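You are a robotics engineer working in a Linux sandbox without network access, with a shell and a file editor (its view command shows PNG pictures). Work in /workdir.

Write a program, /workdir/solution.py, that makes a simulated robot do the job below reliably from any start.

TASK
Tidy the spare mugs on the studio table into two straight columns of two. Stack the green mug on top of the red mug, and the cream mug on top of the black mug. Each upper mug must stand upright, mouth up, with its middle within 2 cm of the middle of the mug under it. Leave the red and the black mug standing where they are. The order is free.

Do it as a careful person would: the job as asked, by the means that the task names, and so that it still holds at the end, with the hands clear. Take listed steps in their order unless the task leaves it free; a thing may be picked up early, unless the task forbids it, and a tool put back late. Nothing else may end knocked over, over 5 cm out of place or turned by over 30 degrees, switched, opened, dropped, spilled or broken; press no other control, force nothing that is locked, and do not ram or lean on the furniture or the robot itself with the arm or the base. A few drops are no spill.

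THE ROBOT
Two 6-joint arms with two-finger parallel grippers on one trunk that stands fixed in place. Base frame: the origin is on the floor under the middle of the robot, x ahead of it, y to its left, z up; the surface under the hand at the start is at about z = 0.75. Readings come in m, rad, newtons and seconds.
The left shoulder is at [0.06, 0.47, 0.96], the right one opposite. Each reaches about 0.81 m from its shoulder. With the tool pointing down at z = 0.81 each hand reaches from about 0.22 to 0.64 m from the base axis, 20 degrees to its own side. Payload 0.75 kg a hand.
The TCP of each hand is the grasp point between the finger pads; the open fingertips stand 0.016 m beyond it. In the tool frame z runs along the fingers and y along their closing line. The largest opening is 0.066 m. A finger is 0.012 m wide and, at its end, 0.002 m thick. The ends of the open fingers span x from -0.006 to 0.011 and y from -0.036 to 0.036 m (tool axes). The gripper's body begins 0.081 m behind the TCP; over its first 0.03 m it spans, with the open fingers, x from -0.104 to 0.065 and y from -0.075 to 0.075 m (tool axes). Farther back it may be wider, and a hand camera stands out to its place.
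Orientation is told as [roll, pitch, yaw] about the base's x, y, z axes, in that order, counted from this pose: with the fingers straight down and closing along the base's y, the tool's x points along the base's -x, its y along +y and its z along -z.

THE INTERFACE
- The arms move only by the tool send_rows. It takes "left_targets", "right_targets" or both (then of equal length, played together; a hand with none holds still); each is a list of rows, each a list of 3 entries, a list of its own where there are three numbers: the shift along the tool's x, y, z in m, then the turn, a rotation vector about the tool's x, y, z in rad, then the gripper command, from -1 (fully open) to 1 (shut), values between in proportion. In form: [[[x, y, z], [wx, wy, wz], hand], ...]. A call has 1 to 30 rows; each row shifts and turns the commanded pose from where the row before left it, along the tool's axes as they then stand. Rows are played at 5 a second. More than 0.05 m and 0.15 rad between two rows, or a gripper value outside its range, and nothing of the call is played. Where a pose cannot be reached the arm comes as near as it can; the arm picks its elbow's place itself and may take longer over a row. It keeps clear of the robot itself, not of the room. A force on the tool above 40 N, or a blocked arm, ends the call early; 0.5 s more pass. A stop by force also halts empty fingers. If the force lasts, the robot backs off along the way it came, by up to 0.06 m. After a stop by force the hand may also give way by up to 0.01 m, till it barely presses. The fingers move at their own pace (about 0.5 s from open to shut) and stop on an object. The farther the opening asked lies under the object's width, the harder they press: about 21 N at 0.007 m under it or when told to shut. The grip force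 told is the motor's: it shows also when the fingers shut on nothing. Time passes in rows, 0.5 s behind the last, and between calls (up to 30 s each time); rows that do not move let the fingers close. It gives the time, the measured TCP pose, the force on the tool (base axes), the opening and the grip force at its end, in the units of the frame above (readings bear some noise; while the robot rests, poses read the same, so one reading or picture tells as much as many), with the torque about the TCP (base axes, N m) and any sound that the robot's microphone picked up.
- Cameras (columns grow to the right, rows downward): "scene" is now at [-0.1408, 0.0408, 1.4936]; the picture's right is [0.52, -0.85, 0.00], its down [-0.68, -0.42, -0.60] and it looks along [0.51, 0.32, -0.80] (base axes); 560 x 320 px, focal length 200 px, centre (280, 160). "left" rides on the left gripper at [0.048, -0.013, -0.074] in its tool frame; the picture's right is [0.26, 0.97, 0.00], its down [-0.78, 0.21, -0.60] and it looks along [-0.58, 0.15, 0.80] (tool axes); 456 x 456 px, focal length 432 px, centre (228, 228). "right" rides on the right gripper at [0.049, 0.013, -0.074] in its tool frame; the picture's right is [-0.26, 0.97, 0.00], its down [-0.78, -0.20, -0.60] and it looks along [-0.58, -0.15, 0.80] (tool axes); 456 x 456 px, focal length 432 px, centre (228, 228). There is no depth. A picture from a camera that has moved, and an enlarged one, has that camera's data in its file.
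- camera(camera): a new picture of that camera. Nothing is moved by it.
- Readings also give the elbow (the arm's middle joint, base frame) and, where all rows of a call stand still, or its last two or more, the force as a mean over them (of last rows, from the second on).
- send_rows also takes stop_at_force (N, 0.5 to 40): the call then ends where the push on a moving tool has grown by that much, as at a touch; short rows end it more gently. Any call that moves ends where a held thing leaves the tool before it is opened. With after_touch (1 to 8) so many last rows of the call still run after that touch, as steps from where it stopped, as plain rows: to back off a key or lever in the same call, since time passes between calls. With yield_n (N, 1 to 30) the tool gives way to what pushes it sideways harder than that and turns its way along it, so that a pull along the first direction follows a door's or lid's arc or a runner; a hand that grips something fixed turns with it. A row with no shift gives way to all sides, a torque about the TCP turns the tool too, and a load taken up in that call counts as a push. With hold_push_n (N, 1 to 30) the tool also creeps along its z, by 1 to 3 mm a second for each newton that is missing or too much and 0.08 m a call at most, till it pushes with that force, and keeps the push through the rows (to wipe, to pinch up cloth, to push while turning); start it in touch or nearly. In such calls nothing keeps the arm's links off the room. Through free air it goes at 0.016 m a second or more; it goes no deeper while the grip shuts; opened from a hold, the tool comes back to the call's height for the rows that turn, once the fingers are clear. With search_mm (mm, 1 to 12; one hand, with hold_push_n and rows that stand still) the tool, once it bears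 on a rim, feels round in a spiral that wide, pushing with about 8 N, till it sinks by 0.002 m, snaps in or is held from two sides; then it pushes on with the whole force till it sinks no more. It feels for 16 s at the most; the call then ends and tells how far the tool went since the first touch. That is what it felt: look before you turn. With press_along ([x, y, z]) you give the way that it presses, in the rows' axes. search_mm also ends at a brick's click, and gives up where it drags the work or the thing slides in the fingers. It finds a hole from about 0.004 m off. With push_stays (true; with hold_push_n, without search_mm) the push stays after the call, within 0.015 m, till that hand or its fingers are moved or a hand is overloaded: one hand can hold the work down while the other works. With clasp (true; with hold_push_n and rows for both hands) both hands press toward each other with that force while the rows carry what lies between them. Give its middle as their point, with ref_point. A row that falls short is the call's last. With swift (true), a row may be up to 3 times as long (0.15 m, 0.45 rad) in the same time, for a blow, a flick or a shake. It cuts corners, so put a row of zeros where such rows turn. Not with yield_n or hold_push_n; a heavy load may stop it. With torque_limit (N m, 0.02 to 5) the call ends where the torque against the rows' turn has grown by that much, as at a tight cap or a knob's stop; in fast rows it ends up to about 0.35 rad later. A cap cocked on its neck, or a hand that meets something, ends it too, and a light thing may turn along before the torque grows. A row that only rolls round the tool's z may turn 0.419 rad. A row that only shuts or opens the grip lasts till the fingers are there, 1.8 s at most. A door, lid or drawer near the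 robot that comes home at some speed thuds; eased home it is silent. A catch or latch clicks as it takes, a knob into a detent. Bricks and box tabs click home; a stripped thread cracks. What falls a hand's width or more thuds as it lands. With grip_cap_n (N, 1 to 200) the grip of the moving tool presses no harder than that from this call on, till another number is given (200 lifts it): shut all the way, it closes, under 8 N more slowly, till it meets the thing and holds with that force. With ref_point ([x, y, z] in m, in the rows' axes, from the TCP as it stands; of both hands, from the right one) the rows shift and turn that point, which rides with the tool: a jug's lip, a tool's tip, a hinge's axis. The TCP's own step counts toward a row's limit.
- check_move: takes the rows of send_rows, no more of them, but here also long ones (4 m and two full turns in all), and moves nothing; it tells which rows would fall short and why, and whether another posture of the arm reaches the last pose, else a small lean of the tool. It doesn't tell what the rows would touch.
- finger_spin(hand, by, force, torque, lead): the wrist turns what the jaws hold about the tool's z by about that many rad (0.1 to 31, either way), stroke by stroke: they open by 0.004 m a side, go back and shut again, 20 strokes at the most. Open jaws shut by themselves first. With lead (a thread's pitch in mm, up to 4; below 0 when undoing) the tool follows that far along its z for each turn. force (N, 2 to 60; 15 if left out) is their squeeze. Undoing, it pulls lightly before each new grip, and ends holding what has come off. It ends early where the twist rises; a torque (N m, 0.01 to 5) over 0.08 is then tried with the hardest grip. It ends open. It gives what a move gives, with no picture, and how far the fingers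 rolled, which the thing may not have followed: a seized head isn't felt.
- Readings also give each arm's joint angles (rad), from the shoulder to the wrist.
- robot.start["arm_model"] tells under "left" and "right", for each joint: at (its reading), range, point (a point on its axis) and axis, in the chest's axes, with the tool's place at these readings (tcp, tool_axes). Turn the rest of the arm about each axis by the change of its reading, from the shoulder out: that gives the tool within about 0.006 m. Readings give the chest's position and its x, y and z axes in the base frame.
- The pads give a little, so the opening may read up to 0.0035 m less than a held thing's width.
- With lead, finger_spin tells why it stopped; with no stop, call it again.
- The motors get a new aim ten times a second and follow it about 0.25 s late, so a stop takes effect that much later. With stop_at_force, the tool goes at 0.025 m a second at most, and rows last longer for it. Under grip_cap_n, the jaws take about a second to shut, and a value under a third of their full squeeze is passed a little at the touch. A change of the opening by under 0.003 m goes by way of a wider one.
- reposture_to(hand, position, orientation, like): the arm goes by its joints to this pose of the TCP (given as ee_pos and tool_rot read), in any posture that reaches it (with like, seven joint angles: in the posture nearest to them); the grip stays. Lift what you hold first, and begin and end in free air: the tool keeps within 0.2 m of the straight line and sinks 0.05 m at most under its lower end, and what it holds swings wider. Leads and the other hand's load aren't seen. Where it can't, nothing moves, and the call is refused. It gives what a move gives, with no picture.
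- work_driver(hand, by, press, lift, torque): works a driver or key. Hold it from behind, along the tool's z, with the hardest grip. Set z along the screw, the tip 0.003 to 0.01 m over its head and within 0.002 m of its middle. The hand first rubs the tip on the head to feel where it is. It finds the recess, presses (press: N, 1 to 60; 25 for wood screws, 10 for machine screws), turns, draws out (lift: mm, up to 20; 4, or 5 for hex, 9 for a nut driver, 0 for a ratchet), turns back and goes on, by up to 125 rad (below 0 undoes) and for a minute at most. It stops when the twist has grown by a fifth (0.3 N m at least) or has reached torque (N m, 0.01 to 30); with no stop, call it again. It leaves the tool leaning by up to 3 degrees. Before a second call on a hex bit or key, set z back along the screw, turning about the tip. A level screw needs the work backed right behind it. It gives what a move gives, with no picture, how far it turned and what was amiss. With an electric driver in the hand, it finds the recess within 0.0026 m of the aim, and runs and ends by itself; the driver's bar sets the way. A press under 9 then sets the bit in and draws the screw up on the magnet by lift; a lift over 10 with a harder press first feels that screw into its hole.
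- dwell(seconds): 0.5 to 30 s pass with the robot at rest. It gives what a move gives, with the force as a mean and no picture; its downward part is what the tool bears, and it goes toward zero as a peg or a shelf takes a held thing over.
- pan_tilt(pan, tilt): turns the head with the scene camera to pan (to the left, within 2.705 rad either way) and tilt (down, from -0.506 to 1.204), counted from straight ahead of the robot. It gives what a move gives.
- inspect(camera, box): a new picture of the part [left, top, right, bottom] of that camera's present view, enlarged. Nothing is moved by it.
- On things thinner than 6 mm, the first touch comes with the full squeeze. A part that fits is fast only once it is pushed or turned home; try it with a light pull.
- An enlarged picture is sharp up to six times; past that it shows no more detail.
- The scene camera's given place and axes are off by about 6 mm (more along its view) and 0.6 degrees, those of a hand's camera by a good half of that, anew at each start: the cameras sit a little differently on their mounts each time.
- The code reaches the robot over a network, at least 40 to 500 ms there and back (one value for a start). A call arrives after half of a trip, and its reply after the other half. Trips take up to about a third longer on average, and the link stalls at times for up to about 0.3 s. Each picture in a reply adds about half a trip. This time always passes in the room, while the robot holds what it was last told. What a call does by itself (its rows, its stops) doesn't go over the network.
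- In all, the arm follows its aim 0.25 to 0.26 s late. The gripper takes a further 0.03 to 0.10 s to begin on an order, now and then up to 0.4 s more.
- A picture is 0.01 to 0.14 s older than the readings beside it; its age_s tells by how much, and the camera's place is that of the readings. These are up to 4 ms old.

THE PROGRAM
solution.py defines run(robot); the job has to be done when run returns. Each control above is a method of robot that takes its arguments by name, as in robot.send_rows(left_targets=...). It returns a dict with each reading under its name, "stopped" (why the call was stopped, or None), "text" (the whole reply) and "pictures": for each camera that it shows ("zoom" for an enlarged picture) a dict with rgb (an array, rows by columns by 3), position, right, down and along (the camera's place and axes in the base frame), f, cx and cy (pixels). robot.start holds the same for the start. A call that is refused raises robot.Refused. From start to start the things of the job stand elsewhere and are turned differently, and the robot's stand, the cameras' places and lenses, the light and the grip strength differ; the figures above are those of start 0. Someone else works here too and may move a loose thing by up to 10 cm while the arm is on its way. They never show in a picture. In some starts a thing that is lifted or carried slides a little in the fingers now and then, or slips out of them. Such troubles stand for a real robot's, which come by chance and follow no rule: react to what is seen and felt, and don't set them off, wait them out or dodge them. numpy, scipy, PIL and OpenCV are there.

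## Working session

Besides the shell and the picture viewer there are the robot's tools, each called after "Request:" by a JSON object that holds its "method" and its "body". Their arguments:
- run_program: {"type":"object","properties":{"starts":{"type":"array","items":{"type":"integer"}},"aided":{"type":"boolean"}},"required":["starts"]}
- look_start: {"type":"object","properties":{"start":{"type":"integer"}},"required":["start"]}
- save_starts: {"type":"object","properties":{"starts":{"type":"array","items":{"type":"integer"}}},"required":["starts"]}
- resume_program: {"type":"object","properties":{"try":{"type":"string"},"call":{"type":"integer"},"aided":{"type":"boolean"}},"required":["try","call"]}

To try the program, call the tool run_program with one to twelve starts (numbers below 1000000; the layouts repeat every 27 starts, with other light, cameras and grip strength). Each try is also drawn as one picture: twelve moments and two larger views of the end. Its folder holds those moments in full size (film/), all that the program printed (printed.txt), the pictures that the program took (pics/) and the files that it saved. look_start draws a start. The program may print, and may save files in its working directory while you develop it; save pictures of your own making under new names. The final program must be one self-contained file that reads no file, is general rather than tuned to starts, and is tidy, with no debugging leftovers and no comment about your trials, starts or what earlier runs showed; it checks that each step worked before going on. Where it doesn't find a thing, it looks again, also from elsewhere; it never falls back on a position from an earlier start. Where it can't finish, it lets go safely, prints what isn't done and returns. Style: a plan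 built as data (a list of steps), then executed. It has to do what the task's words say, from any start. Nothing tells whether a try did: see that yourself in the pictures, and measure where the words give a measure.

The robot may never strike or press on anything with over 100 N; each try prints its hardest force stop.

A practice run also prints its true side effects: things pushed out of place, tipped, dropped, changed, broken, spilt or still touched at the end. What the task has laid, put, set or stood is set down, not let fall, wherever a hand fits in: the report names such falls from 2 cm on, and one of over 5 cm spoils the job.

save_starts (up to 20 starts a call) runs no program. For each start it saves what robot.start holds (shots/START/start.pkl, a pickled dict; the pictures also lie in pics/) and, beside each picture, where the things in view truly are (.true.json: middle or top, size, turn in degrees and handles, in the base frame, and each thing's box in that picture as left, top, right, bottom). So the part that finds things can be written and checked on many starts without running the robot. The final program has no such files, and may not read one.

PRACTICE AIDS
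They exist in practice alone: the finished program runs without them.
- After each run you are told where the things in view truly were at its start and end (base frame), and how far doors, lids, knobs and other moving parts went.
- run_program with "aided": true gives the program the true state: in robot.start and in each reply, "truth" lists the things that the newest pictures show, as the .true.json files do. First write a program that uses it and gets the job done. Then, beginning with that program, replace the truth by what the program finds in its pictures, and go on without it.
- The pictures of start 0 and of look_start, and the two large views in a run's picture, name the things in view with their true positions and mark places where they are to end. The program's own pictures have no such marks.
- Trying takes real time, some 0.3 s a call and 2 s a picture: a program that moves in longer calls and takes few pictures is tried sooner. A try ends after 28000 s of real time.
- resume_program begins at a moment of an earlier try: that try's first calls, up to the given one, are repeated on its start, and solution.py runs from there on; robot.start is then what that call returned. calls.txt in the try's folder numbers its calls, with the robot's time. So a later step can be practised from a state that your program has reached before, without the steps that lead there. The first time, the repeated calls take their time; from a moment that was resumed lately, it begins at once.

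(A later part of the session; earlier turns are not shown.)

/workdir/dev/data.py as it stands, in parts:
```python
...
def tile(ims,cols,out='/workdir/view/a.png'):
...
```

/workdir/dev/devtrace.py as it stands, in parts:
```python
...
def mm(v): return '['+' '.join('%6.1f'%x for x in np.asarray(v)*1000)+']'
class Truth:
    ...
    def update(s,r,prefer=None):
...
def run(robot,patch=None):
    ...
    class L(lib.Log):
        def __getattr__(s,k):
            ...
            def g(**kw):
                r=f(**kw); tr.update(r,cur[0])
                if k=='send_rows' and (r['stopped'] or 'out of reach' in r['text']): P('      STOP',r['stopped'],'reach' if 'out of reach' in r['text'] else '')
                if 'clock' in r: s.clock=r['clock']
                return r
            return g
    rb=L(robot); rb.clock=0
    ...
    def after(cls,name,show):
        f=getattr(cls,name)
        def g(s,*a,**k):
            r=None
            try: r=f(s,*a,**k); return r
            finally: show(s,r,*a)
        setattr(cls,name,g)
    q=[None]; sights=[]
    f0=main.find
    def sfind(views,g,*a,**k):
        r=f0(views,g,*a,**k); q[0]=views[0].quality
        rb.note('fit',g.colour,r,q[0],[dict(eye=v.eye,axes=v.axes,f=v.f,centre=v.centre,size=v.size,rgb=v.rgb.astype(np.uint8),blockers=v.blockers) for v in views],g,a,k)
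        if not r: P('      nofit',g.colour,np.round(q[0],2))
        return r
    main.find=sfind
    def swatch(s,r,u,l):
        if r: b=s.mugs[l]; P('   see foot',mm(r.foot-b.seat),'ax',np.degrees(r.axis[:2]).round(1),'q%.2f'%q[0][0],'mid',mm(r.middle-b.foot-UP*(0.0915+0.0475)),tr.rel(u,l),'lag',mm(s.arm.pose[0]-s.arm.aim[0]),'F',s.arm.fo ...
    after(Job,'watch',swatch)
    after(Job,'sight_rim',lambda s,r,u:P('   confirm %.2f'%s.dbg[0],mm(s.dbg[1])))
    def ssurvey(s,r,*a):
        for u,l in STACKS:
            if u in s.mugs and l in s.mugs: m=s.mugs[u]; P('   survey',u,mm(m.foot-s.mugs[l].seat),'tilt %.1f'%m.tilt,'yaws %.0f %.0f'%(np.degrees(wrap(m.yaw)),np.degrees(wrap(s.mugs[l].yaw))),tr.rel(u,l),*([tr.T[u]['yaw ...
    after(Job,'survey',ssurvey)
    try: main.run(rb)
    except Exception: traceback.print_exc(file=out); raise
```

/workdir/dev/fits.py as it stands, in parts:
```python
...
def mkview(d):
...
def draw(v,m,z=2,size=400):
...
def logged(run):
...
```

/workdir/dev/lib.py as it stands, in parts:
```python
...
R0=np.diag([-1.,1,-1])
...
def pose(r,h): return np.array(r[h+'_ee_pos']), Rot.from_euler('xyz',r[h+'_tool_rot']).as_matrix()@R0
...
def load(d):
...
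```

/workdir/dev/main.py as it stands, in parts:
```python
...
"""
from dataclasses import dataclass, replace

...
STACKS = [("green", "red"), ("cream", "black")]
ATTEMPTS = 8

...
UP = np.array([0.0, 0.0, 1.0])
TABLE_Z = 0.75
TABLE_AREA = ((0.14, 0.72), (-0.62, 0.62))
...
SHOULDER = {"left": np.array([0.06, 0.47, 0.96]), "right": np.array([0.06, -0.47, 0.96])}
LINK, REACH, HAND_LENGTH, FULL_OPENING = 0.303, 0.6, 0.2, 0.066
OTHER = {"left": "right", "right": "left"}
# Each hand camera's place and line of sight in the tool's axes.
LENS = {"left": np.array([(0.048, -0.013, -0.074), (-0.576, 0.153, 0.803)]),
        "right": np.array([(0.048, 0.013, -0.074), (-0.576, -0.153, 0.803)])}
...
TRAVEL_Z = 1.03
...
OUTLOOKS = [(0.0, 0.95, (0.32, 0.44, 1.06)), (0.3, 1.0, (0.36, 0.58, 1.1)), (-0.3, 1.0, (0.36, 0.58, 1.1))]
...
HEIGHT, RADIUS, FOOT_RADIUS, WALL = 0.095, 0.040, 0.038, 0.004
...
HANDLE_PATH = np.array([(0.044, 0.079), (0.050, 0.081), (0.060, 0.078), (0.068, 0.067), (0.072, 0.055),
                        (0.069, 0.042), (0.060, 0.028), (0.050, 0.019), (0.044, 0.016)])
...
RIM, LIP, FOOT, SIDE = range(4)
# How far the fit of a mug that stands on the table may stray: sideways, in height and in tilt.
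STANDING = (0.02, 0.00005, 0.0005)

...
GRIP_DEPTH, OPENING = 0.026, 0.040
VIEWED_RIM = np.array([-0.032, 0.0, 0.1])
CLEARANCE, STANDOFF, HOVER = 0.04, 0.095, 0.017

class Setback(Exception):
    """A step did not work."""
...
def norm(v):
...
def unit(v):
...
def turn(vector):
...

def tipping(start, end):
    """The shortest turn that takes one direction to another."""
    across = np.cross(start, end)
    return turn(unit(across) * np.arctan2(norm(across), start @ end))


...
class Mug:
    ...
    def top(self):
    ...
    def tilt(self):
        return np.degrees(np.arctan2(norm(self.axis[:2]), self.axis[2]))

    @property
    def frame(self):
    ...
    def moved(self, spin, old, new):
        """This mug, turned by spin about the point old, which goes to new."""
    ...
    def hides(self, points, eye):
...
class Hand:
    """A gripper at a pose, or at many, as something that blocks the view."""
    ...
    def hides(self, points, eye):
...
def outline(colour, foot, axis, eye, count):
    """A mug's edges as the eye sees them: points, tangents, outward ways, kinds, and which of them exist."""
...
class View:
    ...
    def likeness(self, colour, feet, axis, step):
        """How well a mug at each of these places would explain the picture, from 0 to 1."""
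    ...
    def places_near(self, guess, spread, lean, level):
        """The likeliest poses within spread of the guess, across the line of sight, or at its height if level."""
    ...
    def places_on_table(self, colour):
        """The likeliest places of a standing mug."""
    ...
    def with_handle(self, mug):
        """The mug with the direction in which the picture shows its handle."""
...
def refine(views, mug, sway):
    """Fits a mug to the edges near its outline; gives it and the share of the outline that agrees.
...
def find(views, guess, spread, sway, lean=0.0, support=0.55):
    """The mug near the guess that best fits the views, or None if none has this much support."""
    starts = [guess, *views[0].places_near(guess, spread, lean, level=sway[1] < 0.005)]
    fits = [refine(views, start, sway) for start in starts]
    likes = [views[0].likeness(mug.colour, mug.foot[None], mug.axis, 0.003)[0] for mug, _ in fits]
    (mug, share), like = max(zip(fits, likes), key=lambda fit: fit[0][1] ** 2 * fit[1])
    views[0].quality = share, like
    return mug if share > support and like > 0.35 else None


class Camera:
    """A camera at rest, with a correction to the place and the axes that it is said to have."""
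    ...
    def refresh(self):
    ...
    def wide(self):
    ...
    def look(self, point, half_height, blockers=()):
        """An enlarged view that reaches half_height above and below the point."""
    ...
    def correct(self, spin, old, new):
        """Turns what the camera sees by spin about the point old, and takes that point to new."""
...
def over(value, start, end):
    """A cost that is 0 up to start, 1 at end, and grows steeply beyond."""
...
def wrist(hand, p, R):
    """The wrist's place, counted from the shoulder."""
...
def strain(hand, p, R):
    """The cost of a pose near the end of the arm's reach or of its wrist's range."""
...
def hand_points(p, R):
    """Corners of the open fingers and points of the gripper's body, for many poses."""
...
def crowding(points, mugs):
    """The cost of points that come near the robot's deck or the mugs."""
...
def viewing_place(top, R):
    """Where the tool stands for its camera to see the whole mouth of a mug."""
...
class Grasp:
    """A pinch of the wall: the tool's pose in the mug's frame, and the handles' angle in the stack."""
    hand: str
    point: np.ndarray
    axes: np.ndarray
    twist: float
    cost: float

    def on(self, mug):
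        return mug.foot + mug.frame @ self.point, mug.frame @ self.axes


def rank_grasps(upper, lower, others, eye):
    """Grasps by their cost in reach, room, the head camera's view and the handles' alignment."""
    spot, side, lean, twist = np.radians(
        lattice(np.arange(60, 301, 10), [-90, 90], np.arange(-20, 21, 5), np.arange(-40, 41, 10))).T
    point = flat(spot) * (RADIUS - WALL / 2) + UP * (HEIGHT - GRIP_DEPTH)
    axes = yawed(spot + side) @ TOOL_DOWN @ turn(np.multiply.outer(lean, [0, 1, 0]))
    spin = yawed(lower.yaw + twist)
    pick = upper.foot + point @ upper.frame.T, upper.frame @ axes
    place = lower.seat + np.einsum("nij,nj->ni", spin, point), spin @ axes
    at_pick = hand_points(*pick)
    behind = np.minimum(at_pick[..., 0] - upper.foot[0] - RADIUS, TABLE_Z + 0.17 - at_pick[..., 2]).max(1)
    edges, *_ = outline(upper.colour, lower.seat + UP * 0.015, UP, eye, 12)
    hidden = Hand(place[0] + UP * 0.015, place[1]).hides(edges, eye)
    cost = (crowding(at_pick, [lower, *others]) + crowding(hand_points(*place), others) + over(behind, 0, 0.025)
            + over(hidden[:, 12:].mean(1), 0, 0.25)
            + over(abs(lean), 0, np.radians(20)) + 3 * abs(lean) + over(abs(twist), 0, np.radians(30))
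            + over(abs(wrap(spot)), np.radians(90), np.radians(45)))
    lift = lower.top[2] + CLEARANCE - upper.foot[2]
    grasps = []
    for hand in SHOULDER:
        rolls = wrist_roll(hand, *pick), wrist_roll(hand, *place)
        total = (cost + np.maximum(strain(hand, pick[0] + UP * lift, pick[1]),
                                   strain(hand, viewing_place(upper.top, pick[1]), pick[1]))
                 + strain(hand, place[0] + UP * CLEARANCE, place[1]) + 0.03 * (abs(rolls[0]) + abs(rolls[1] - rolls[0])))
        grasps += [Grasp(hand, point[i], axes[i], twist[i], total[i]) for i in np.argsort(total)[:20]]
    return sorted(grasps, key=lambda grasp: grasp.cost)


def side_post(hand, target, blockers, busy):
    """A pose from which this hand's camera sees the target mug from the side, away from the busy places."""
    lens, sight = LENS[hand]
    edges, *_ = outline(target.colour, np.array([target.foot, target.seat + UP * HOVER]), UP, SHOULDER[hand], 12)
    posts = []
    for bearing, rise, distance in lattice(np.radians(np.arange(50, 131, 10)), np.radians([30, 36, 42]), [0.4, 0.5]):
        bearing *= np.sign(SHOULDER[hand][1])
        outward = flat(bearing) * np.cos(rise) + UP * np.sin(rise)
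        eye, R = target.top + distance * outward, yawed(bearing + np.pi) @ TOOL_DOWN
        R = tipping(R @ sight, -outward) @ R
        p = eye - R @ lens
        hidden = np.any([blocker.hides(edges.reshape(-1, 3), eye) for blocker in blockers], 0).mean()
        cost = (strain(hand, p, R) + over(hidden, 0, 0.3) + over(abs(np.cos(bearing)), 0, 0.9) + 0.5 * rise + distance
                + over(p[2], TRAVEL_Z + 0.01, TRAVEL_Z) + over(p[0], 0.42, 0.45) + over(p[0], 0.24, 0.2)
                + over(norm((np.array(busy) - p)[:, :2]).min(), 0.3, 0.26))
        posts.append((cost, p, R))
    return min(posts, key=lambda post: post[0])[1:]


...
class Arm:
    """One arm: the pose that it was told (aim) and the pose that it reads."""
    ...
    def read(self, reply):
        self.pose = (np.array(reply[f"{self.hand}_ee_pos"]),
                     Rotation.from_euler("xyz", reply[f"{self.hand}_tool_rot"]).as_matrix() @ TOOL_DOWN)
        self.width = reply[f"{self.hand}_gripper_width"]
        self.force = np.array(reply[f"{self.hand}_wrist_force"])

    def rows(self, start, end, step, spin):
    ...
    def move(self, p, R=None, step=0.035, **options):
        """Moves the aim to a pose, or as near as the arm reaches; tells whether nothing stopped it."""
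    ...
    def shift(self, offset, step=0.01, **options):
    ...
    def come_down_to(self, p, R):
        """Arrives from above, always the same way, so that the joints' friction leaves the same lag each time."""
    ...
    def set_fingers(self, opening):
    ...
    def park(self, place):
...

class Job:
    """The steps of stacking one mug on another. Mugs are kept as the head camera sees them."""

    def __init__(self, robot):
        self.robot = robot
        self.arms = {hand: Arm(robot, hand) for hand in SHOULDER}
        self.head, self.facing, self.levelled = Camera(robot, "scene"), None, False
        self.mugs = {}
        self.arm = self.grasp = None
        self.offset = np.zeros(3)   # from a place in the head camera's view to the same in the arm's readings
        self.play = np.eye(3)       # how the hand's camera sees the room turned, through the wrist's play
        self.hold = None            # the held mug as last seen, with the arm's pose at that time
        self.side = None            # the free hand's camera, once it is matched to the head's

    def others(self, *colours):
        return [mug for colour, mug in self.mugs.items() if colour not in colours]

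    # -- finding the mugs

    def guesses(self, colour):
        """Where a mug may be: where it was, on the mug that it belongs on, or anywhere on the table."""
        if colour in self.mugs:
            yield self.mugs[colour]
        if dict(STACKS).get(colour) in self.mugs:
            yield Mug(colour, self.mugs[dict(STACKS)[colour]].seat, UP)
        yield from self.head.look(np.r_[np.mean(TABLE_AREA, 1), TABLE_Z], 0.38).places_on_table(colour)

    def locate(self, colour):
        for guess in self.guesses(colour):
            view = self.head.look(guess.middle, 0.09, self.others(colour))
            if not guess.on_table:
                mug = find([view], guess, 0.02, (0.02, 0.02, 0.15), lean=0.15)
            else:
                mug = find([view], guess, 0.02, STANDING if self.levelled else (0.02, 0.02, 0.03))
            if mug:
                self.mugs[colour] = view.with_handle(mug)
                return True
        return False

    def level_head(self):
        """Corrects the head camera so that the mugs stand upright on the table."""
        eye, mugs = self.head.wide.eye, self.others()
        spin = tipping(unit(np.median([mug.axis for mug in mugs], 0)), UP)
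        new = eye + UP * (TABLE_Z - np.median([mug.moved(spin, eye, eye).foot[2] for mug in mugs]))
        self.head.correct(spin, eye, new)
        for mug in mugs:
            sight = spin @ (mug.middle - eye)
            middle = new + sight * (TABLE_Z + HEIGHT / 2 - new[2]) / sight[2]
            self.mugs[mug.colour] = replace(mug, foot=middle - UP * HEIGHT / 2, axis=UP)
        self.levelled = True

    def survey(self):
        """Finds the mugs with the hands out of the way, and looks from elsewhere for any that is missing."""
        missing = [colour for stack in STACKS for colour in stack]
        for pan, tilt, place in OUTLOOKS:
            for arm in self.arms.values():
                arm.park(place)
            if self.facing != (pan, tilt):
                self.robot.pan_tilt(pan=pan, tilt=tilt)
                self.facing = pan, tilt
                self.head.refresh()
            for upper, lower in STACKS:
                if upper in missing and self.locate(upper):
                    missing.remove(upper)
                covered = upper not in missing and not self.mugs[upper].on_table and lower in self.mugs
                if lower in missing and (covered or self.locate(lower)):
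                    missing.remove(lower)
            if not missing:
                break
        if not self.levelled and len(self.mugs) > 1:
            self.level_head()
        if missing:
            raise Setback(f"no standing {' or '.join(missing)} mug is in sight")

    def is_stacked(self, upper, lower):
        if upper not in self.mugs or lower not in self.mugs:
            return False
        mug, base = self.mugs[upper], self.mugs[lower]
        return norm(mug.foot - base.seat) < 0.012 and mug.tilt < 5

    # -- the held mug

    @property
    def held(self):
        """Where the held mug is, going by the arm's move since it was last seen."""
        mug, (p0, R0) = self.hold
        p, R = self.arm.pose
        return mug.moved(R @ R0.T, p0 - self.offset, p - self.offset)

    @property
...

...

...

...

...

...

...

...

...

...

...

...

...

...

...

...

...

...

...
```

View /workdir/view/a.png

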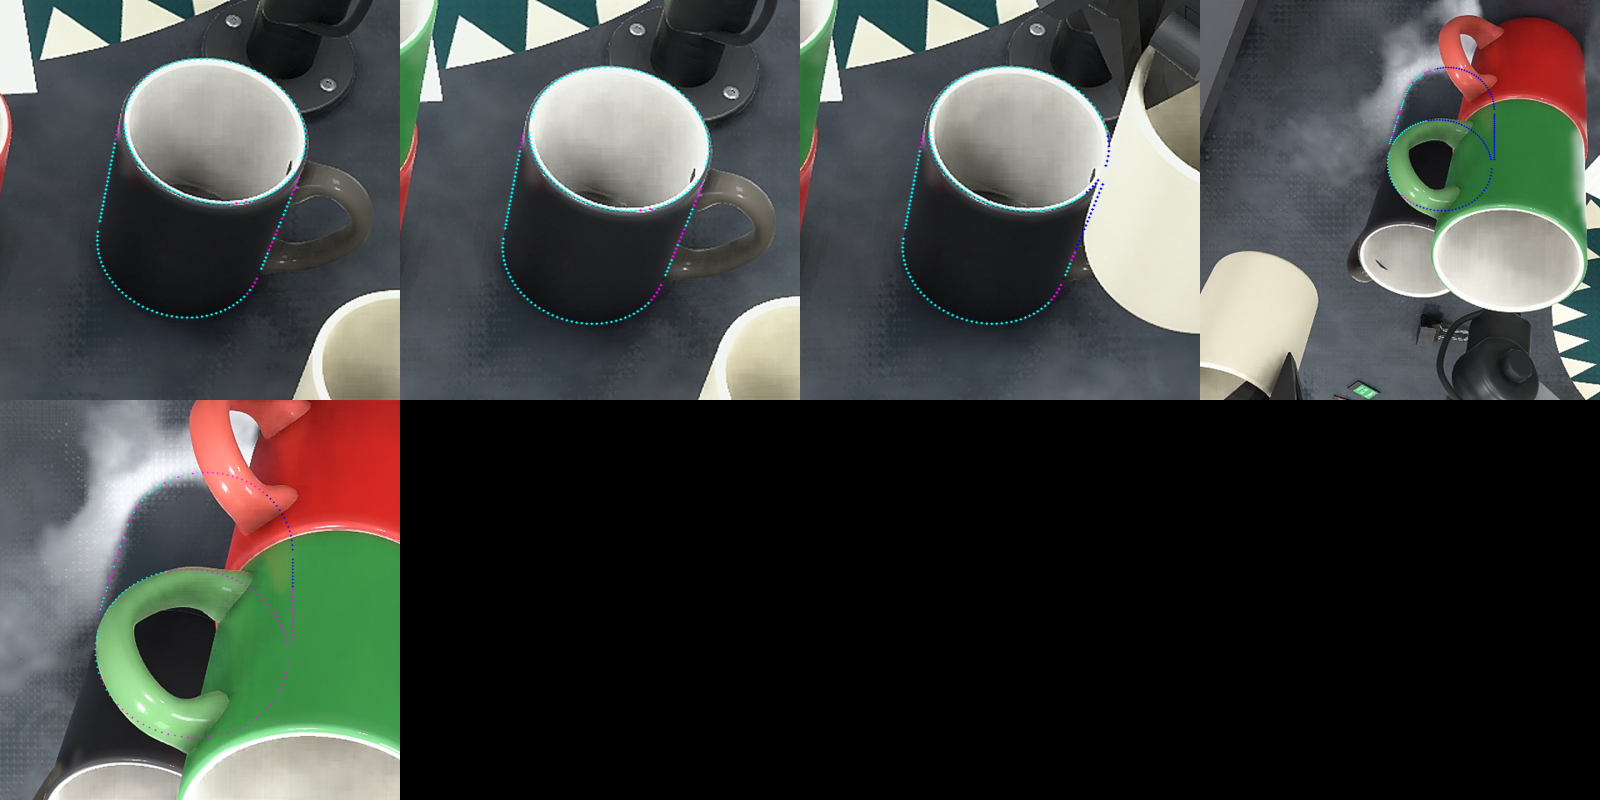

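```bash
cd /workdir/dev; cat > hang.py <<'E'
import sys,glob,re,lib,numpy as np,main
from main import *
for d in sorted(sum((glob.glob('/workdir/runs/%s_*'%a) for a in sys.argv[1:]),[])):
    plans=iter([l.split() for l in open(d+'/out.txt') if ' cost ' in l]); step=None; last=None; n=0
    for k,kw,r in lib.load(d):
        if k=='send_rows': last=r
        if k=='note' and kw[0]!='fit':
            step=kw; n=0
            if kw[0]=='prepare': pl=next(plans,None); line=''
        elif k=='note' and kw[2] is not None:
            n+=1
            if step and step[0]=='carry' and n==1:
                p,R=lib.pose(last,pl[0]); a=R.T@kw[2].axis
                line='%s %-5s spot %4s lean %3s | held pitch %5.1f sag %5.1f'%(d[14:],step[1],pl[4],pl[6],np.degrees(np.arcsin(a[0])),np.degrees(np.arcsin(a[1])))
            if step and step[0]=='sight_seat' and n==2: print(line,'| side miss %.0f mm tilt %.1f'%(1000*norm(kw[2].middle-kw[5].middle),kw[2].tilt))
E
python3 hang.py 011 012; cat plantest.py
```

```text
011_start0 green spot  -90 lean   5 | held pitch  -4.2 sag   0.3 | side miss 4 mm tilt 2.0
011_start0 cream spot -160 lean   5 | held pitch   7.0 sag  -2.6 | side miss 10 mm tilt 1.5
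011_start1 green spot  160 lean   0 | held pitch   0.0 sag  -1.4 | side miss 17 mm tilt 1.6
011_start1 cream spot  -90 lean   0 | held pitch  -2.1 sag   0.7 | side miss 9 mm tilt 0.6
011_start2 green spot  -90 lean   0 | held pitch  -0.1 sag  -1.2 | side miss 21 mm tilt 2.1
011_start2 cream spot  -90 lean   0 | held pitch   0.4 sag  -1.9 | side miss 17 mm tilt 0.3
012_start13 green spot  160 lean   0 | held pitch   1.8 sag   1.5 | side miss 24 mm tilt 0.3
012_start13 cream spot  -80 lean   0 | held pitch   6.3 sag  -0.1 | side miss 13 mm tilt 2.5
012_start14 green spot -130 lean -15 | held pitch -12.0 sag   6.8 | side miss 40 mm tilt 3.8
012_start14 cream spot  160 lean   0 | held pitch   0.1 sag  -2.2 | side miss 68 mm tilt 10.0
012_start24 green spot  160 lean   0 | held pitch  -3.1 sag  -1.6 | side miss 23 mm tilt 2.8
012_start24 cream spot   70 lean -15 | held pitch  -9.0 sag   3.1 | side miss 3 mm tilt 0.6
012_start7 green spot  -90 lean   0 | held pitch  -4.8 sag  -3.8 | side miss 27 mm tilt 2.1
012_start7 cream spot  -60 lean -15 | held pitch -15.5 sag   3.9 | side miss 26 mm tilt 4.0
012_start8 green spot  160 lean   0 | held pitch  -3.7 sag   4.2 | side miss 23 mm tilt 2.0
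012_start8 cream spot  170 lean   0 | held pitch  -0.3 sag  -1.8 | side miss 36 mm tilt 4.8
import sys; sys.path.insert(0,'/workdir/dev')
from main import *
import lib, json, time
def layout(i):
    th=json.load(open(f'/workdir/shots/{i}/pics/000_scene.true.json'))['things']
    ms=[t for t in th if t['name']=='mug'][:4]
    return {c:Mug(c,lib.axis(t)*[1,1,0]+UP*.75,UP,np.radians(t['yaw'])) for c,t in zip(['green','red','cream','black'],ms)}
if __name__=='__main__':
  eye=np.array([-.13,0.0,1.49])
  for i in range(27):
    m=layout(i); out=[]
    for u,l,others in [('green','red',[m['cream'],m['black']]),('cream','black',[m['red'],replace(m['red'],foot=m['red'].seat)])]:
            t=time.time();g=rank_grasps(m[u],m[l],others,eye)[0]
            p,R=g.on(Mug(u,m[l].seat+UP*0.015,UP,m[l].yaw+g.twist)); hid=Hand(p,R).hides(outline(u,m[l].seat+UP*.015,UP,eye,12)[0],eye)
            out.append('%s %4.1f sp%4d ln%3d tw%3d r%.3f hid %.2f %.2f'%(g.hand[0],g.cost,np.degrees(np.arctan2(g.point[1],g.point[0])),np.round(np.degrees(np.arcsin(g.axes[2,0]))),np.round(np.degrees(g.twist)),norm(wrist(g.hand,p,R)),hid[:12].mean(),hid[12:].mean()))
    print('%2d'%i,' | '.join(out),'d %.3f %.3f %.3f'%(norm(m['green'].foot-m['red'].foot),norm(m['black'].foot-m['red'].foot),norm(m['black'].foot-m['cream'].foot)))
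  print(time.time()-t)
```

```bash
cd /workdir/dev; cp main.py main_v2.py; python3 - <<'E'
s=open('main.py').read()
def rep(a,b,n=1):
    global s
    assert s.count(a)==n,(s.count(a),a)
    s=s.replace(a,b)
rep("ATTEMPTS = 8","ATTEMPTS = 6")
rep("LINK, REACH, HAND_LENGTH, FULL_OPENING = 0.303, 0.6, 0.2, 0.066\n",
"LINK, HAND_LENGTH, FULL_OPENING = 0.303, 0.2, 0.066\n"
"# From shoulder to wrist. In a straighter arm the joints' friction reads as a force that stops it.\n"
"EASY_REACH, REACH = 0.57, 0.585\n")
rep("CLEARANCE, STANDOFF, HOVER = 0.04, 0.095, 0.017","CLEARANCE, STANDOFF, HOVER = 0.045, 0.095, 0.017\nDESCENT_LAG = 0.004 * UP")
rep('''def tipping(start, end):
    """The shortest turn that takes one direction to another."""
    across = np.cross(start, end)
    return turn(unit(across) * np.arctan2(norm(across), start @ end))
''','''def angle_between(a, b):
    return np.arctan2(norm(np.cross(a, b)), a @ b)


def tipping(start, end):
    """The shortest turn that takes one direction to another."""
    return turn(unit(np.cross(start, end)) * angle_between(start, end))
''')
rep('''        return np.degrees(np.arctan2(norm(self.axis[:2]), self.axis[2]))
''','''        return np.degrees(angle_between(self.axis, UP))

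    @property
    def lowest(self):
        return self.foot[2] - FOOT_RADIUS * norm(self.axis[:2])
''')
# grasp choice
rep('''    twist: float
    cost: float
''','''    twist: float
    cost: float
''')
rep('''def rank_grasps(upper, lower, others, eye):
    """Grasps by their cost in reach, room, the head camera's view and the handles' alignment."""''',
'''def choose_grasp(upper, lower, others, eye, tried):
    """The grasp that costs least in reach, room, the head camera's view and the handles' alignment."""''')
rep('''    cost = (crowding(at_pick, [lower, *others]) + crowding(hand_points(*place), others) + over(behind, 0, 0.025)
            + over(hidden[:, 12:].mean(1), 0, 0.25)
''','''    handle = lower.seat + HANDLE_PATH[:, :1] * spin[:, None, :, 0] + HANDLE_PATH[:, 1:] * UP
    cost = (crowding(at_pick, [lower, *others]) + crowding(hand_points(*place), others) + over(behind, 0, 0.025)
            + crowding(handle + 0.005 * UP, others) + over(hidden[:, 12:].mean(1), 0, 0.25)
''')
rep('''                 + strain(hand, place[0] + UP * CLEARANCE, place[1]) + 0.03 * (abs(rolls[0]) + abs(rolls[1] - rolls[0])))
        grasps += [Grasp(hand, point[i], axes[i], twist[i], total[i]) for i in np.argsort(total)[:20]]
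    return sorted(grasps, key=lambda grasp: grasp.cost)
''','''                 + strain(hand, place[0] + UP * CLEARANCE, place[1]) + 0.03 * (abs(rolls[0]) + abs(rolls[1] - rolls[0]))
                 + 0.4 * sum(norm(point - grasp.point) < 0.015 for grasp in tried if grasp.hand == hand))
        best = np.argmin(total)
        grasps.append(Grasp(hand, point[best], axes[best], twist[best], total[best]))
    return min(grasps, key=lambda grasp: grasp.cost)
''')
rep("np.radians(np.arange(50, 131, 10))","np.radians(np.arange(40, 141, 10))")
rep("over(p[0], 0.24, 0.2)","over(p[0], 0.22, 0.16)")
rep("        self.force = np.array(reply[f\"{self.hand}_wrist_force\"])\n","")
i=s.index('class Job:')
s=s[:i]+'''class Job:
    """The steps of stacking one mug on another. Mugs are kept as the head camera sees them."""

    def __init__(self, robot):
        self.robot = robot
        self.arms = {hand: Arm(robot, hand) for hand in SHOULDER}
        self.head, self.facing, self.levelled = Camera(robot, "scene"), None, False
        self.mugs, self.missing = {}, set()
        self.homes = {}             # where each mug last stood on the table
        self.grasps = {upper: [] for upper, _ in STACKS}
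        self.arm = self.grasp = None
        self.offset = np.zeros(3)   # from a place in the head camera's view to the same in the arm's readings
        self.play = np.eye(3)       # how the hand's camera sees the room turned, through the wrist's play
        self.hold = None            # the held mug as last seen, with the arm's pose at that time
        self.side = None            # the free hand's camera, once it is matched to the head's

    def others(self, *colours):
        return [mug for colour, mug in self.mugs.items() if colour not in colours]

    # -- finding the mugs

    def guesses(self, colour):
        """Where a mug may be: where it was, on the mug that it belongs on, or anywhere on the table."""
        if colour in self.mugs:
            yield self.mugs[colour]
        if dict(STACKS).get(colour) in self.mugs:
            yield Mug(colour, self.mugs[dict(STACKS)[colour]].seat, UP)
        yield from self.head.look(np.r_[np.mean(TABLE_AREA, 1), TABLE_Z], 0.38).places_on_table(colour)

    def locate(self, colour):
        for guess in self.guesses(colour):
            view = self.head.look(guess.middle, 0.09, self.others(colour))
            if guess.on_table:
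                mug = find([view], guess, 0.02, STANDING if self.levelled else (0.02, 0.02, 0.03))
            else:
                mug = (find([view], guess, 0.02, LOOSE, lean=0.15) or find([view], guess, 0.03, LOOSE, lean=0.35))
            if mug:
                self.mugs[colour] = view.with_handle(mug)
                self.missing.remove(colour)
                return

    def level_head(self):
        """Corrects the head camera so that the mugs stand upright on the table."""
        eye, mugs = self.head.wide.eye, self.others()
        spin = tipping(unit(np.median([mug.axis for mug in mugs], 0)), UP)
        new = eye + UP * (TABLE_Z - np.median([mug.moved(spin, eye, eye).foot[2] for mug in mugs]))
        self.head.correct(spin, eye, new)
        for mug in mugs:
            sight = spin @ (mug.middle - eye)
            middle = new + sight * (TABLE_Z + HEIGHT / 2 - new[2]) / sight[2]
            self.mugs[mug.colour] = replace(mug, foot=middle - UP * HEIGHT / 2, axis=UP)
        self.levelled = True

    def survey(self):
        """Finds the mugs with the hands out of the way, and looks from elsewhere for any that is missing."""
        self.missing = {colour for stack in STACKS for colour in stack}
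        for pan, tilt, place in OUTLOOKS:
            for arm in self.arms.values():
                arm.park(place)
            if self.facing != (pan, tilt):
                self.robot.pan_tilt(pan=pan, tilt=tilt)
                self.facing = pan, tilt
                self.head.refresh()
            for upper, lower in STACKS:
                if upper in self.missing:
                    self.locate(upper)
                if upper not in self.missing and not self.mugs[upper].on_table:
                    self.missing.discard(lower)
                elif lower in self.missing:
                    self.locate(lower)
            if not self.missing:
                break
        if not self.levelled and len(self.mugs) > 1:
            self.level_head()
        self.homes.update({colour: mug for colour, mug in self.mugs.items() if mug.on_table})

    def is_stacked(self, upper, lower):
        if self.missing & {upper, lower}:
            return False
        mug, base = self.mugs[upper], self.mugs[lower]
        return norm(mug.foot - base.seat) < 0.012 and mug.tilt < 5

    # -- the held mug

    @property
    def held(self):
        """Where the held mug is, going by the arm's move since it was last seen."""
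        mug, (p0, R0) = self.hold
        p, R = self.arm.pose
        return mug.moved(R @ R0.T, p0 - self.offset, p - self.offset)

    @property
    def hand(self):
        return Hand(self.arm.pose[0] - self.offset, self.arm.pose[1])

    def check_hold(self):
        if not 0.002 < self.arm.width < 0.011:
            self.hold = None
            raise Setback("the fingers do not hold the mug's wall")

    def watch(self, upper, lower):
        """Measures the held mug, from two sides if the free hand's camera is set up."""
        self.check_hold()
        guess, base = self.held, self.mugs[lower]
        blockers = [self.hand, replace(base, foot=base.foot + UP * 0.006), *self.others(upper, lower)]
        views = [camera.look(guess.middle, 0.095, blockers) for camera in (self.head, self.side) if camera]
        mug = (find(views, guess, 0.005, (0.01, 0.01, 0.1), support=0.75)
               or find(views, guess, 0.035, LOOSE, lean=0.15) or find(views[:1], guess, 0.035, LOOSE, lean=0.15))
        if not mug:
            raise Setback(f"the held {upper} mug cannot be made out")
        self.hold = mug, self.arm.pose
        return mug

    def aim_for(self, goal, lag=None):
        """The aim that brings the held mug to the goal if the arm lags by so much, else as it does now."""
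        mug, (p, R) = self.held, self.arm.aim
        if lag is not None:
            p = self.arm.pose[0] - lag
        spin = goal.frame @ mug.frame.T
        return goal.foot + self.offset + spin @ (p - self.offset - mug.foot), spin @ R

    def goal_at(self, foot, yaw=None):
        """The held mug upright at a place, or tipped a little toward the shoulder if the arm barely reaches."""
        upright = replace(self.held, foot=foot, axis=UP, yaw=self.held.yaw if yaw is None else yaw)
        place = wrist(self.arm.hand, *self.aim_for(upright, np.zeros(3)))
        tip = np.clip((norm(place) - EASY_REACH) / (HAND_LENGTH + HEIGHT - GRIP_DEPTH), 0, np.radians(6))
        return upright.moved(turn(tip * unit(np.cross(place, UP))), foot, foot + UP * FOOT_RADIUS * tip)

    def bring(self, foot, yaw=None):
        """Carries the held mug roughly to a place, making up for any sag."""
        for step in (0.02, 0.012, 0.008, 0.008):
            arrived = self.arm.move(*self.aim_for(self.goal_at(foot, yaw)), step=step)
            self.check_hold()
            if arrived and self.held.foot[2] > foot[2] - 0.008:
                return
        raise Setback("the arm is held up")

    def over_all(self, end):
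        """The place over the end at which the held mug clears every mug on its straight way there."""
        start = self.held
        way = np.linspace(start.foot, end, 20)
        tops = [mug.top[2] for mug in self.others(start.colour) if norm((way - mug.foot)[:, :2]).min() < 0.118]
        return np.r_[end[:2], max([TABLE_Z + HEIGHT, *tops]) + CLEARANCE]

    def raise_for(self, end):
        self.bring(np.r_[self.held.foot[:2], self.over_all(end)[2]])

    def touch_down(self, height):
        """Lowers the held mug until the arm, which then lags more, shows that something bears it."""
        arm = self.arm
        lag = arm.pose[0][2] - arm.aim[0][2]
        arm.shift(UP * (height + 0.002 - self.held.lowest), step=0.004)
        for _ in range(5):
            if arm.pose[0][2] - arm.aim[0][2] > lag + 0.002:
                break
            arm.shift(-0.002 * UP)

    def open_hand(self):
        self.hold = None
        self.arm.set_fingers(OPENING)
        self.arm.shift(UP * 0.07, step=0.015)

    # -- the steps

    def prepare(self, upper, lower):
        """Chooses the grasp, and sets the free hand where its camera looks at the lower mug from the side."""
        if lost := self.missing & {upper, lower}:
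            raise Setback(f"no standing {' or '.join(sorted(lost))} mug is in sight")
        mug, base, others = self.mugs[upper], self.mugs[lower], self.others(upper, lower)
        self.grasp = choose_grasp(mug, base, others, self.head.wide.eye, self.grasps[upper])
        self.grasps[upper].append(self.grasp)
        self.arm, self.offset, self.side = self.arms[self.grasp.hand], np.zeros(3), None
        holder = Hand(*self.grasp.on(Mug(upper, base.seat + UP * HOVER, UP, base.yaw + self.grasp.twist)))
        free = self.arms[OTHER[self.grasp.hand]]
        free.move(*side_post(free.hand, base, [holder, *others], [mug.foot, base.foot]))

    def approach(self, upper, _):
        """Brings the hand over the mug and measures with its camera where the mug stands for this arm."""
        mug, arm = self.mugs[upper], self.arm
        _, R = self.grasp.on(mug)
        place = viewing_place(mug.top, R)
        arm.move(np.r_[place[:2], max(place[2], TRAVEL_Z)], R)
        arm.move(place, R)
        seen = find([Camera(self.robot, arm.hand).wide], mug, 0.035, (0.03, 0.02, 0.08))
        if not seen:
            raise Setback(f"the {upper} mug is not where it was")
        self.play = tipping(mug.axis, seen.axis)
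        self.offset = seen.moved(self.play.T, arm.pose[0], arm.pose[0]).top - mug.top

    def sight_rim(self, mug):
        """Checks with the hand's camera that the rim is still at the fingers, and refines its place."""
        tcp = self.arm.pose[0]
        expected = mug.moved(self.play, tcp - self.offset, tcp)
        seen, support = refine([Camera(self.robot, self.arm.hand).wide], expected, (0.004, 0.002, 0.01))
        if support < 0.3:
            raise Setback(f"the {mug.colour} mug is no longer at the fingers")
        self.offset += self.play.T @ (seen.top - expected.top)

    def grip(self, upper, _):
        """Lowers the fingers round the wall and shuts them."""
        mug, arm = self.mugs[upper], self.arm
        p, R = self.grasp.on(mug)
        arm.grip = 1 - 2 * OPENING / FULL_OPENING
        arm.move(p + self.offset + mug.axis * 0.058, R, step=0.015)
        for _ in range(4):
            self.sight_rim(mug)
            miss = p + self.offset - arm.pose[0]
            if norm(miss) < 0.012:
                arm.shift(miss)
                arm.set_fingers(0)
                self.hold = mug, arm.pose
                return self.check_hold()
            arm.shift(miss + mug.axis * 0.004, stop_at_force=20)
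        raise Setback("the fingers do not get round the wall")

    def lift(self, _, lower):
        self.raise_for(self.mugs[lower].foot)

    def carry(self, upper, lower):
        """Carries the mug to just short of the lower one and sees how it hangs in the fingers."""
        base = self.mugs[lower]
        above = self.over_all(base.foot)
        back = (self.held.foot - above) * [1, 1, 0]
        short = above + unit(back) * min(norm(back), STANDOFF)
        self.bring(short, base.yaw + self.grasp.twist)
        mug = self.watch(upper, lower)
        if mug.lowest < above[2] - 0.015:
            self.bring(short)

    def sight_seat(self, upper, lower):
        """Finds the lower mug again, and matches the free hand's camera to the head's by it."""
        base, blockers = self.mugs[lower], [self.held, self.hand, *self.others(upper, lower)]
        base = find([self.head.look(base.middle, 0.09, blockers)], base, 0.015, STANDING)
        if not base:
            raise Setback(f"the {lower} mug is not where it was")
        self.mugs[lower] = base
        side = Camera(self.robot, OTHER[self.arm.hand])
        for half_height, spread, sway in ((0.15, 0.045, (0.03, 0.03, 0.1)), (0.085, 0.005, (0.01, 0.01, 0.03))):
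            seen = find([side.look(base.middle, half_height, blockers)], base, spread, sway)
            if not seen:
                return
            side.correct(tipping(seen.axis, UP), seen.top, base.top)
        if norm(side.shift) < 0.04:
            self.side = side

    def line_up(self, upper, lower):
        """Brings the mug just over its seat, coming down anew until it is seen to be there."""
        seat, lag = self.mugs[lower].seat, DESCENT_LAG
        self.bring(self.over_all(seat))
        for slack in (1, 1, 1, 1.3, 1.6, 2, 2.5):
            goal = self.goal_at(seat + UP * HOVER)
            lag = None if self.arm.come_down_to(*self.aim_for(goal, lag)) else DESCENT_LAG
            mug = self.watch(upper, lower)
            miss = mug.foot - goal.foot
            if norm(miss[:2]) < 0.0012 * slack and abs(miss[2]) < 0.005 and norm(mug.axis - goal.axis) < 0.02 * slack:
                return
        raise Setback(f"the {upper} mug cannot be lined up")

    def set_down(self, upper, lower):
        """Lowers the mug into its seat, and lines it up anew if it is not seen to sit there."""
        seat = self.mugs[lower].seat
        for again in range(3):
            if again:
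                self.line_up(upper, lower)
            axis = self.held.axis
            self.touch_down(seat[2])
            mug = self.watch(upper, lower)
            if norm(np.r_[mug.foot[:2], mug.lowest] - seat) < 0.0045 and norm(mug.axis - axis) < 0.05:
                return
        raise Setback(f"the {upper} mug does not sit in its seat")

    def release(self, upper, _):
        self.mugs[upper] = self.held
        self.open_hand()

    def verify(self, upper, lower):
        self.survey()
        if not self.is_stacked(upper, lower):
            raise Setback(f"the {upper} mug does not stand straight on the {lower} one")

    def let_go(self):
        """Sets a held mug back on the table, and opens the hand."""
        if self.hold:
            home = self.homes[self.held.colour]
            with suppress(Setback):
                self.raise_for(home.foot)
                self.bring(self.over_all(home.foot), home.yaw)
        if self.hold:
            goal = self.goal_at(np.r_[self.held.foot[:2], TABLE_Z + HOVER])
            if self.arm.move(*self.aim_for(goal, DESCENT_LAG), step=0.012):
                self.touch_down(TABLE_Z)
        if self.arm and self.arm.grip > -1:
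            self.open_hand()


STEPS = [Job.prepare, Job.approach, Job.grip, Job.lift, Job.carry, Job.sight_seat, Job.line_up, Job.set_down,
         Job.release, Job.verify]


def make_plan(job, tries):
    """The steps for the stacks that are still to be built, the least tried one first."""
    stacks = [stack for stack in STACKS if not job.is_stacked(*stack) and tries[stack] < ATTEMPTS]
    return [(step, stack) for stack in sorted(stacks, key=tries.get) for step in STEPS]


def run(robot):
    job, tries = Job(robot), dict.fromkeys(STACKS, 0)
    job.survey()
    while plan := make_plan(job, tries):
        try:
            for step, stack in plan:
                tries[stack] += step is STEPS[0]
                step(job, *stack)
        except (Setback, robot.Refused) as setback:
            print(f"Setback: {setback}.")
            job.let_go()
            job.survey()
    for upper, lower in STACKS:
        print(f"{upper} on {lower}: {'done' if job.is_stacked(upper, lower) else 'NOT done'}")
'''
rep("from dataclasses import","from contextlib import suppress\nfrom dataclasses import")
rep('''# How far the fit of a mug that stands on the table may stray: sideways, in height and in tilt.
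STANDING = (0.02, 0.00005, 0.0005)''','''# How far the fit of a mug, on the table or off it, may stray: sideways, in height and in tilt.
STANDING, LOOSE = (0.02, 0.00005, 0.0005), (0.02, 0.02, 0.15)''')
rep("    views[0].quality = share, like\n","")
open('main.py','w').write(s)

t=open('devtrace.py').read()
t=t.replace('''        r=f0(views,g,*a,**k); q[0]=views[0].quality
''','''        del fits[:]; r=f0(views,g,*a,**k); q[0]=max(((sh,views[0].likeness(m.colour,m.foot[None],m.axis,0.003)[0]) for m,sh in fits),key=lambda x:x[0]**2*x[1])
''').replace('''    f0=main.find
''','''    f0=main.find; f1=main.refine; fits=[]
    def srefine(v,m,sw):
        r=f1(v,m,sw); fits.append(r); sights[:]=[r[1],r[0].top-m.top]; return r
    main.refine=srefine
''').replace("P('   confirm %.2f'%s.dbg[0],mm(s.dbg[1]))","P('   confirm %.2f'%sights[0],mm(sights[1]))").replace("'F',s.arm.force.round(0))","'F',np.round(rb.last[s.arm.hand+'_wrist_force']),'r%.3f'%norm(wrist(s.arm.hand,*s.arm.pose)))")
t=t.replace("                if 'clock' in r: s.clock=r['clock']\n","                if 'clock' in r: s.clock=r['clock']\n                if k=='send_rows': s.last=r\n")
t=t.replace("if u in s.mugs and l in s.mugs:","if s.missing&{u,l}: P('   MISSING',s.missing)\n            else:")
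open('devtrace.py','w').write(t)
E
cat > plantest.py <<'E'
import sys; sys.path.insert(0,'/workdir/dev')
from main import *
import lib, json, time
def layout(i):
    th=json.load(open(f'/workdir/shots/{i}/pics/000_scene.true.json'))['things']
    ms=[t for t in th if t['name']=='mug'][:4]
    return {c:Mug(c,lib.axis(t)*[1,1,0]+UP*.75,UP,np.radians(t['yaw'])) for c,t in zip(['green','red','cream','black'],ms)}
if __name__=='__main__':
  eye=np.array([-.13,0.0,1.49])
  for i in range(27):
    m=layout(i); out=[]
    for u,l,others in [('green','red',[m['cream'],m['black']]),('cream','black',[m['red'],replace(m['red'],foot=m['red'].seat)])]:
            g=choose_grasp(m[u],m[l],others,eye,[]); h=Hand(*g.on(Mug(u,m[l].seat+UP*HOVER,UP,m[l].yaw+g.twist)))
            f=OTHER[g.hand]; p,R=side_post(f,m[l],[h,*others],[m[u].foot,m[l].foot]); e=p+R@LENS[f][0]
            ed=outline(l,np.array([m[l].foot,m[l].seat+UP*HOVER]),UP,e,12)[0]; hid=np.any([b.hides(ed.reshape(-1,3),e) for b in [h,*others]],0).reshape(2,-1).mean(1)
            out.append('%s %3.1f ln%3d tw%3d r%.3f x%.2f h%.1f %.1f'%(g.hand[0],g.cost,np.round(np.degrees(np.arcsin(g.axes[2,0]))),np.round(np.degrees(g.twist)),norm(wrist(g.hand,h.p,h.R)),p[0],*hid))
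    print('%2d'%i,' | '.join(out))
E
python3 plantest.py
cat > t9.py <<'E'
from fits import *
for step,kw in logged('012_start24'):
    if kw[1]=='cream' and kw[2] is None and not kw[5].on_table and step[0]=='line_up' and len(kw[4])==1:
        v=mkview(kw[4][0])
        for sp,ln in((.02,.15),(.03,.35)):
            m=find([v],kw[5],sp,LOOSE,lean=ln); print(m and (m.foot,m.tilt))
        break
E
python3 t9.py
```

```text
 0 l 1.1 ln  0 tw 20 r0.517 x0.31 h0.0 0.4 | r 1.3 ln  5 tw 10 r0.542 x0.39 h0.0 0.1
 1 l 0.7 ln  0 tw  0 r0.446 x0.24 h0.0 0.1 | r 0.1 ln  0 tw  0 r0.475 x0.32 h0.0 0.1
 2 l 0.1 ln  0 tw  0 r0.453 x0.32 h0.0 0.1 | r 0.6 ln  0 tw  0 r0.552 x0.37 h0.0 0.5
 3 l 0.1 ln  0 tw  0 r0.430 x0.30 h0.0 0.1 | r 0.7 ln  0 tw-10 r0.543 x0.19 h0.2 0.1
 4 l 1.1 ln  0 tw  0 r0.571 x0.31 h0.0 0.4 | r 0.3 ln  0 tw  0 r0.464 x0.22 h0.0 0.4
 5 l 1.5 ln  0 tw 10 r0.502 x0.27 h0.0 0.4 | r 1.2 ln  0 tw 10 r0.498 x0.40 h0.0 0.1
 6 l 0.6 ln  0 tw  0 r0.503 x0.37 h0.0 0.1 | r 0.1 ln  0 tw  0 r0.501 x0.23 h0.0 0.1
 7 l 0.1 ln  0 tw  0 r0.391 x0.30 h0.0 0.1 | r 4.2 ln-15 tw 10 r0.577 x0.42 h0.0 0.1
 8 l 0.7 ln  0 tw  0 r0.538 x0.40 h0.0 0.1 | r 1.8 ln  0 tw  0 r0.572 x0.37 h0.0 0.1
 9 l 0.7 ln  0 tw  0 r0.496 x0.38 h0.0 0.1 | r 0.7 ln  0 tw  0 r0.474 x0.28 h0.0 0.3
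10 l 0.7 ln  0 tw  0 r0.451 x0.27 h0.0 0.1 | r 0.7 ln  0 tw  0 r0.498 x0.34 h0.0 0.2
11 l 0.7 ln  0 tw  0 r0.474 x0.29 h0.0 0.1 | r 1.0 ln  0 tw  0 r0.450 x0.21 h0.0 0.1
12 l 0.1 ln  0 tw  0 r0.480 x0.29 h0.0 0.2 | r 0.8 ln  0 tw  0 r0.480 x0.40 h0.0 0.1
13 l 0.1 ln  0 tw  0 r0.442 x0.34 h0.0 0.1 | r 2.4 ln  0 tw  0 r0.466 x0.22 h0.2 0.1
14 l 2.4 ln-15 tw 10 r0.563 x0.36 h0.2 0.1 | r 1.0 ln  0 tw-10 r0.484 x0.20 h0.1 0.2
15 l 0.1 ln  0 tw  0 r0.499 x0.28 h0.0 0.1 | r 0.1 ln  0 tw  0 r0.391 x0.41 h0.0 0.1
16 l 1.8 ln -5 tw 10 r0.572 x0.27 h0.0 0.3 | r 0.1 ln  0 tw  0 r0.494 x0.37 h0.0 0.2
17 l 0.3 ln  0 tw  0 r0.544 x0.31 h0.0 0.4 | r 1.2 ln -5 tw  0 r0.559 x0.38 h0.0 0.4
18 l 0.7 ln  0 tw-20 r0.499 x0.27 h0.0 0.1 | r 0.7 ln  0 tw  0 r0.506 x0.36 h0.0 0.4
19 l 0.7 ln  0 tw  0 r0.384 x0.31 h0.0 0.1 | r 2.0 ln  5 tw 10 r0.551 x0.39 h0.0 0.1
20 l 1.1 ln -5 tw 10 r0.553 x0.38 h0.0 0.2 | r 0.5 ln  0 tw  0 r0.432 x0.24 h0.0 0.2
21 l 1.8 ln-10 tw-10 r0.556 x0.39 h0.0 0.1 | r 0.7 ln  0 tw  0 r0.475 x0.27 h0.0 0.2
22 l 0.6 ln  0 tw  0 r0.538 x0.40 h0.0 0.1 | r 3.5 ln  5 tw-10 r0.571 x0.39 h0.1 0.1
23 l 0.4 ln  0 tw 10 r0.548 x0.28 h0.0 0.1 | r 0.1 ln  0 tw  0 r0.455 x0.38 h0.0 0.1
24 l 1.6 ln  0 tw-10 r0.487 x0.38 h0.1 0.1 | r 6.4 ln-15 tw 20 r0.574 x0.22 h0.0 0.1
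25 l 0.3 ln  0 tw-10 r0.456 x0.33 h0.0 0.1 | r 1.6 ln  0 tw-20 r0.526 x0.26 h0.0 0.4
26 l 0.1 ln  0 tw  0 r0.533 x0.40 h0.0 0.4 | r 1.1 ln  0 tw  0 r0.454 x0.26 h0.1 0.1
None
None
```

```bash
cd /workdir/dev; cat > t9.py <<'E'
from fits import *
import lib
ims=[]
for k,kw,r in lib.load('/workdir/runs/012_start24')[-3:]:
    if r.get('truth'): print([ (t['centre'],t['tilt']) for t in lib.mugs(r)]); break
for step,kw in logged('012_start24'):
    if kw[1]=='cream' and kw[2] is None and not kw[5].on_table and step[0]=='line_up' and len(kw[4])==1:
        v=mkview(kw[4][0]); g=kw[5]; print(g, len(v.blockers))
        for sp,ln in((.02,.15),(.03,.35)):
            fits=[refine([v],s,LOOSE) for s in [g,*v.places_near(g,sp,ln,False)]]
            fits.sort(key=lambda f:-f[1]); m,sh=fits[0]; print(m.foot,m.tilt,sh,v.likeness('cream',m.foot[None],m.axis,.003)); ims.append(draw(v,m,size=320))
        break
tile(ims,2)
E
python3 t9.py
```

```text
[([0.451, 0.138, 0.889], 1), ([0.454, 0.143, 0.797], 0), ([0.442, 0.017, 0.892], 59), ([0.43, 0.003, 0.797], 0)]
Mug(colour='cream', foot=array([0.4517, 0.0113, 0.8415]), axis=array([0., 0., 1.]), yaw=0.0) 3
[0.4482 0.0088 0.8439] 2.9610080036318327 0.3311320485697662 [0.4068]
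[0.4482 0.0088 0.8439] 2.9610080036318327 0.3311320485697662 [0.4068]
```

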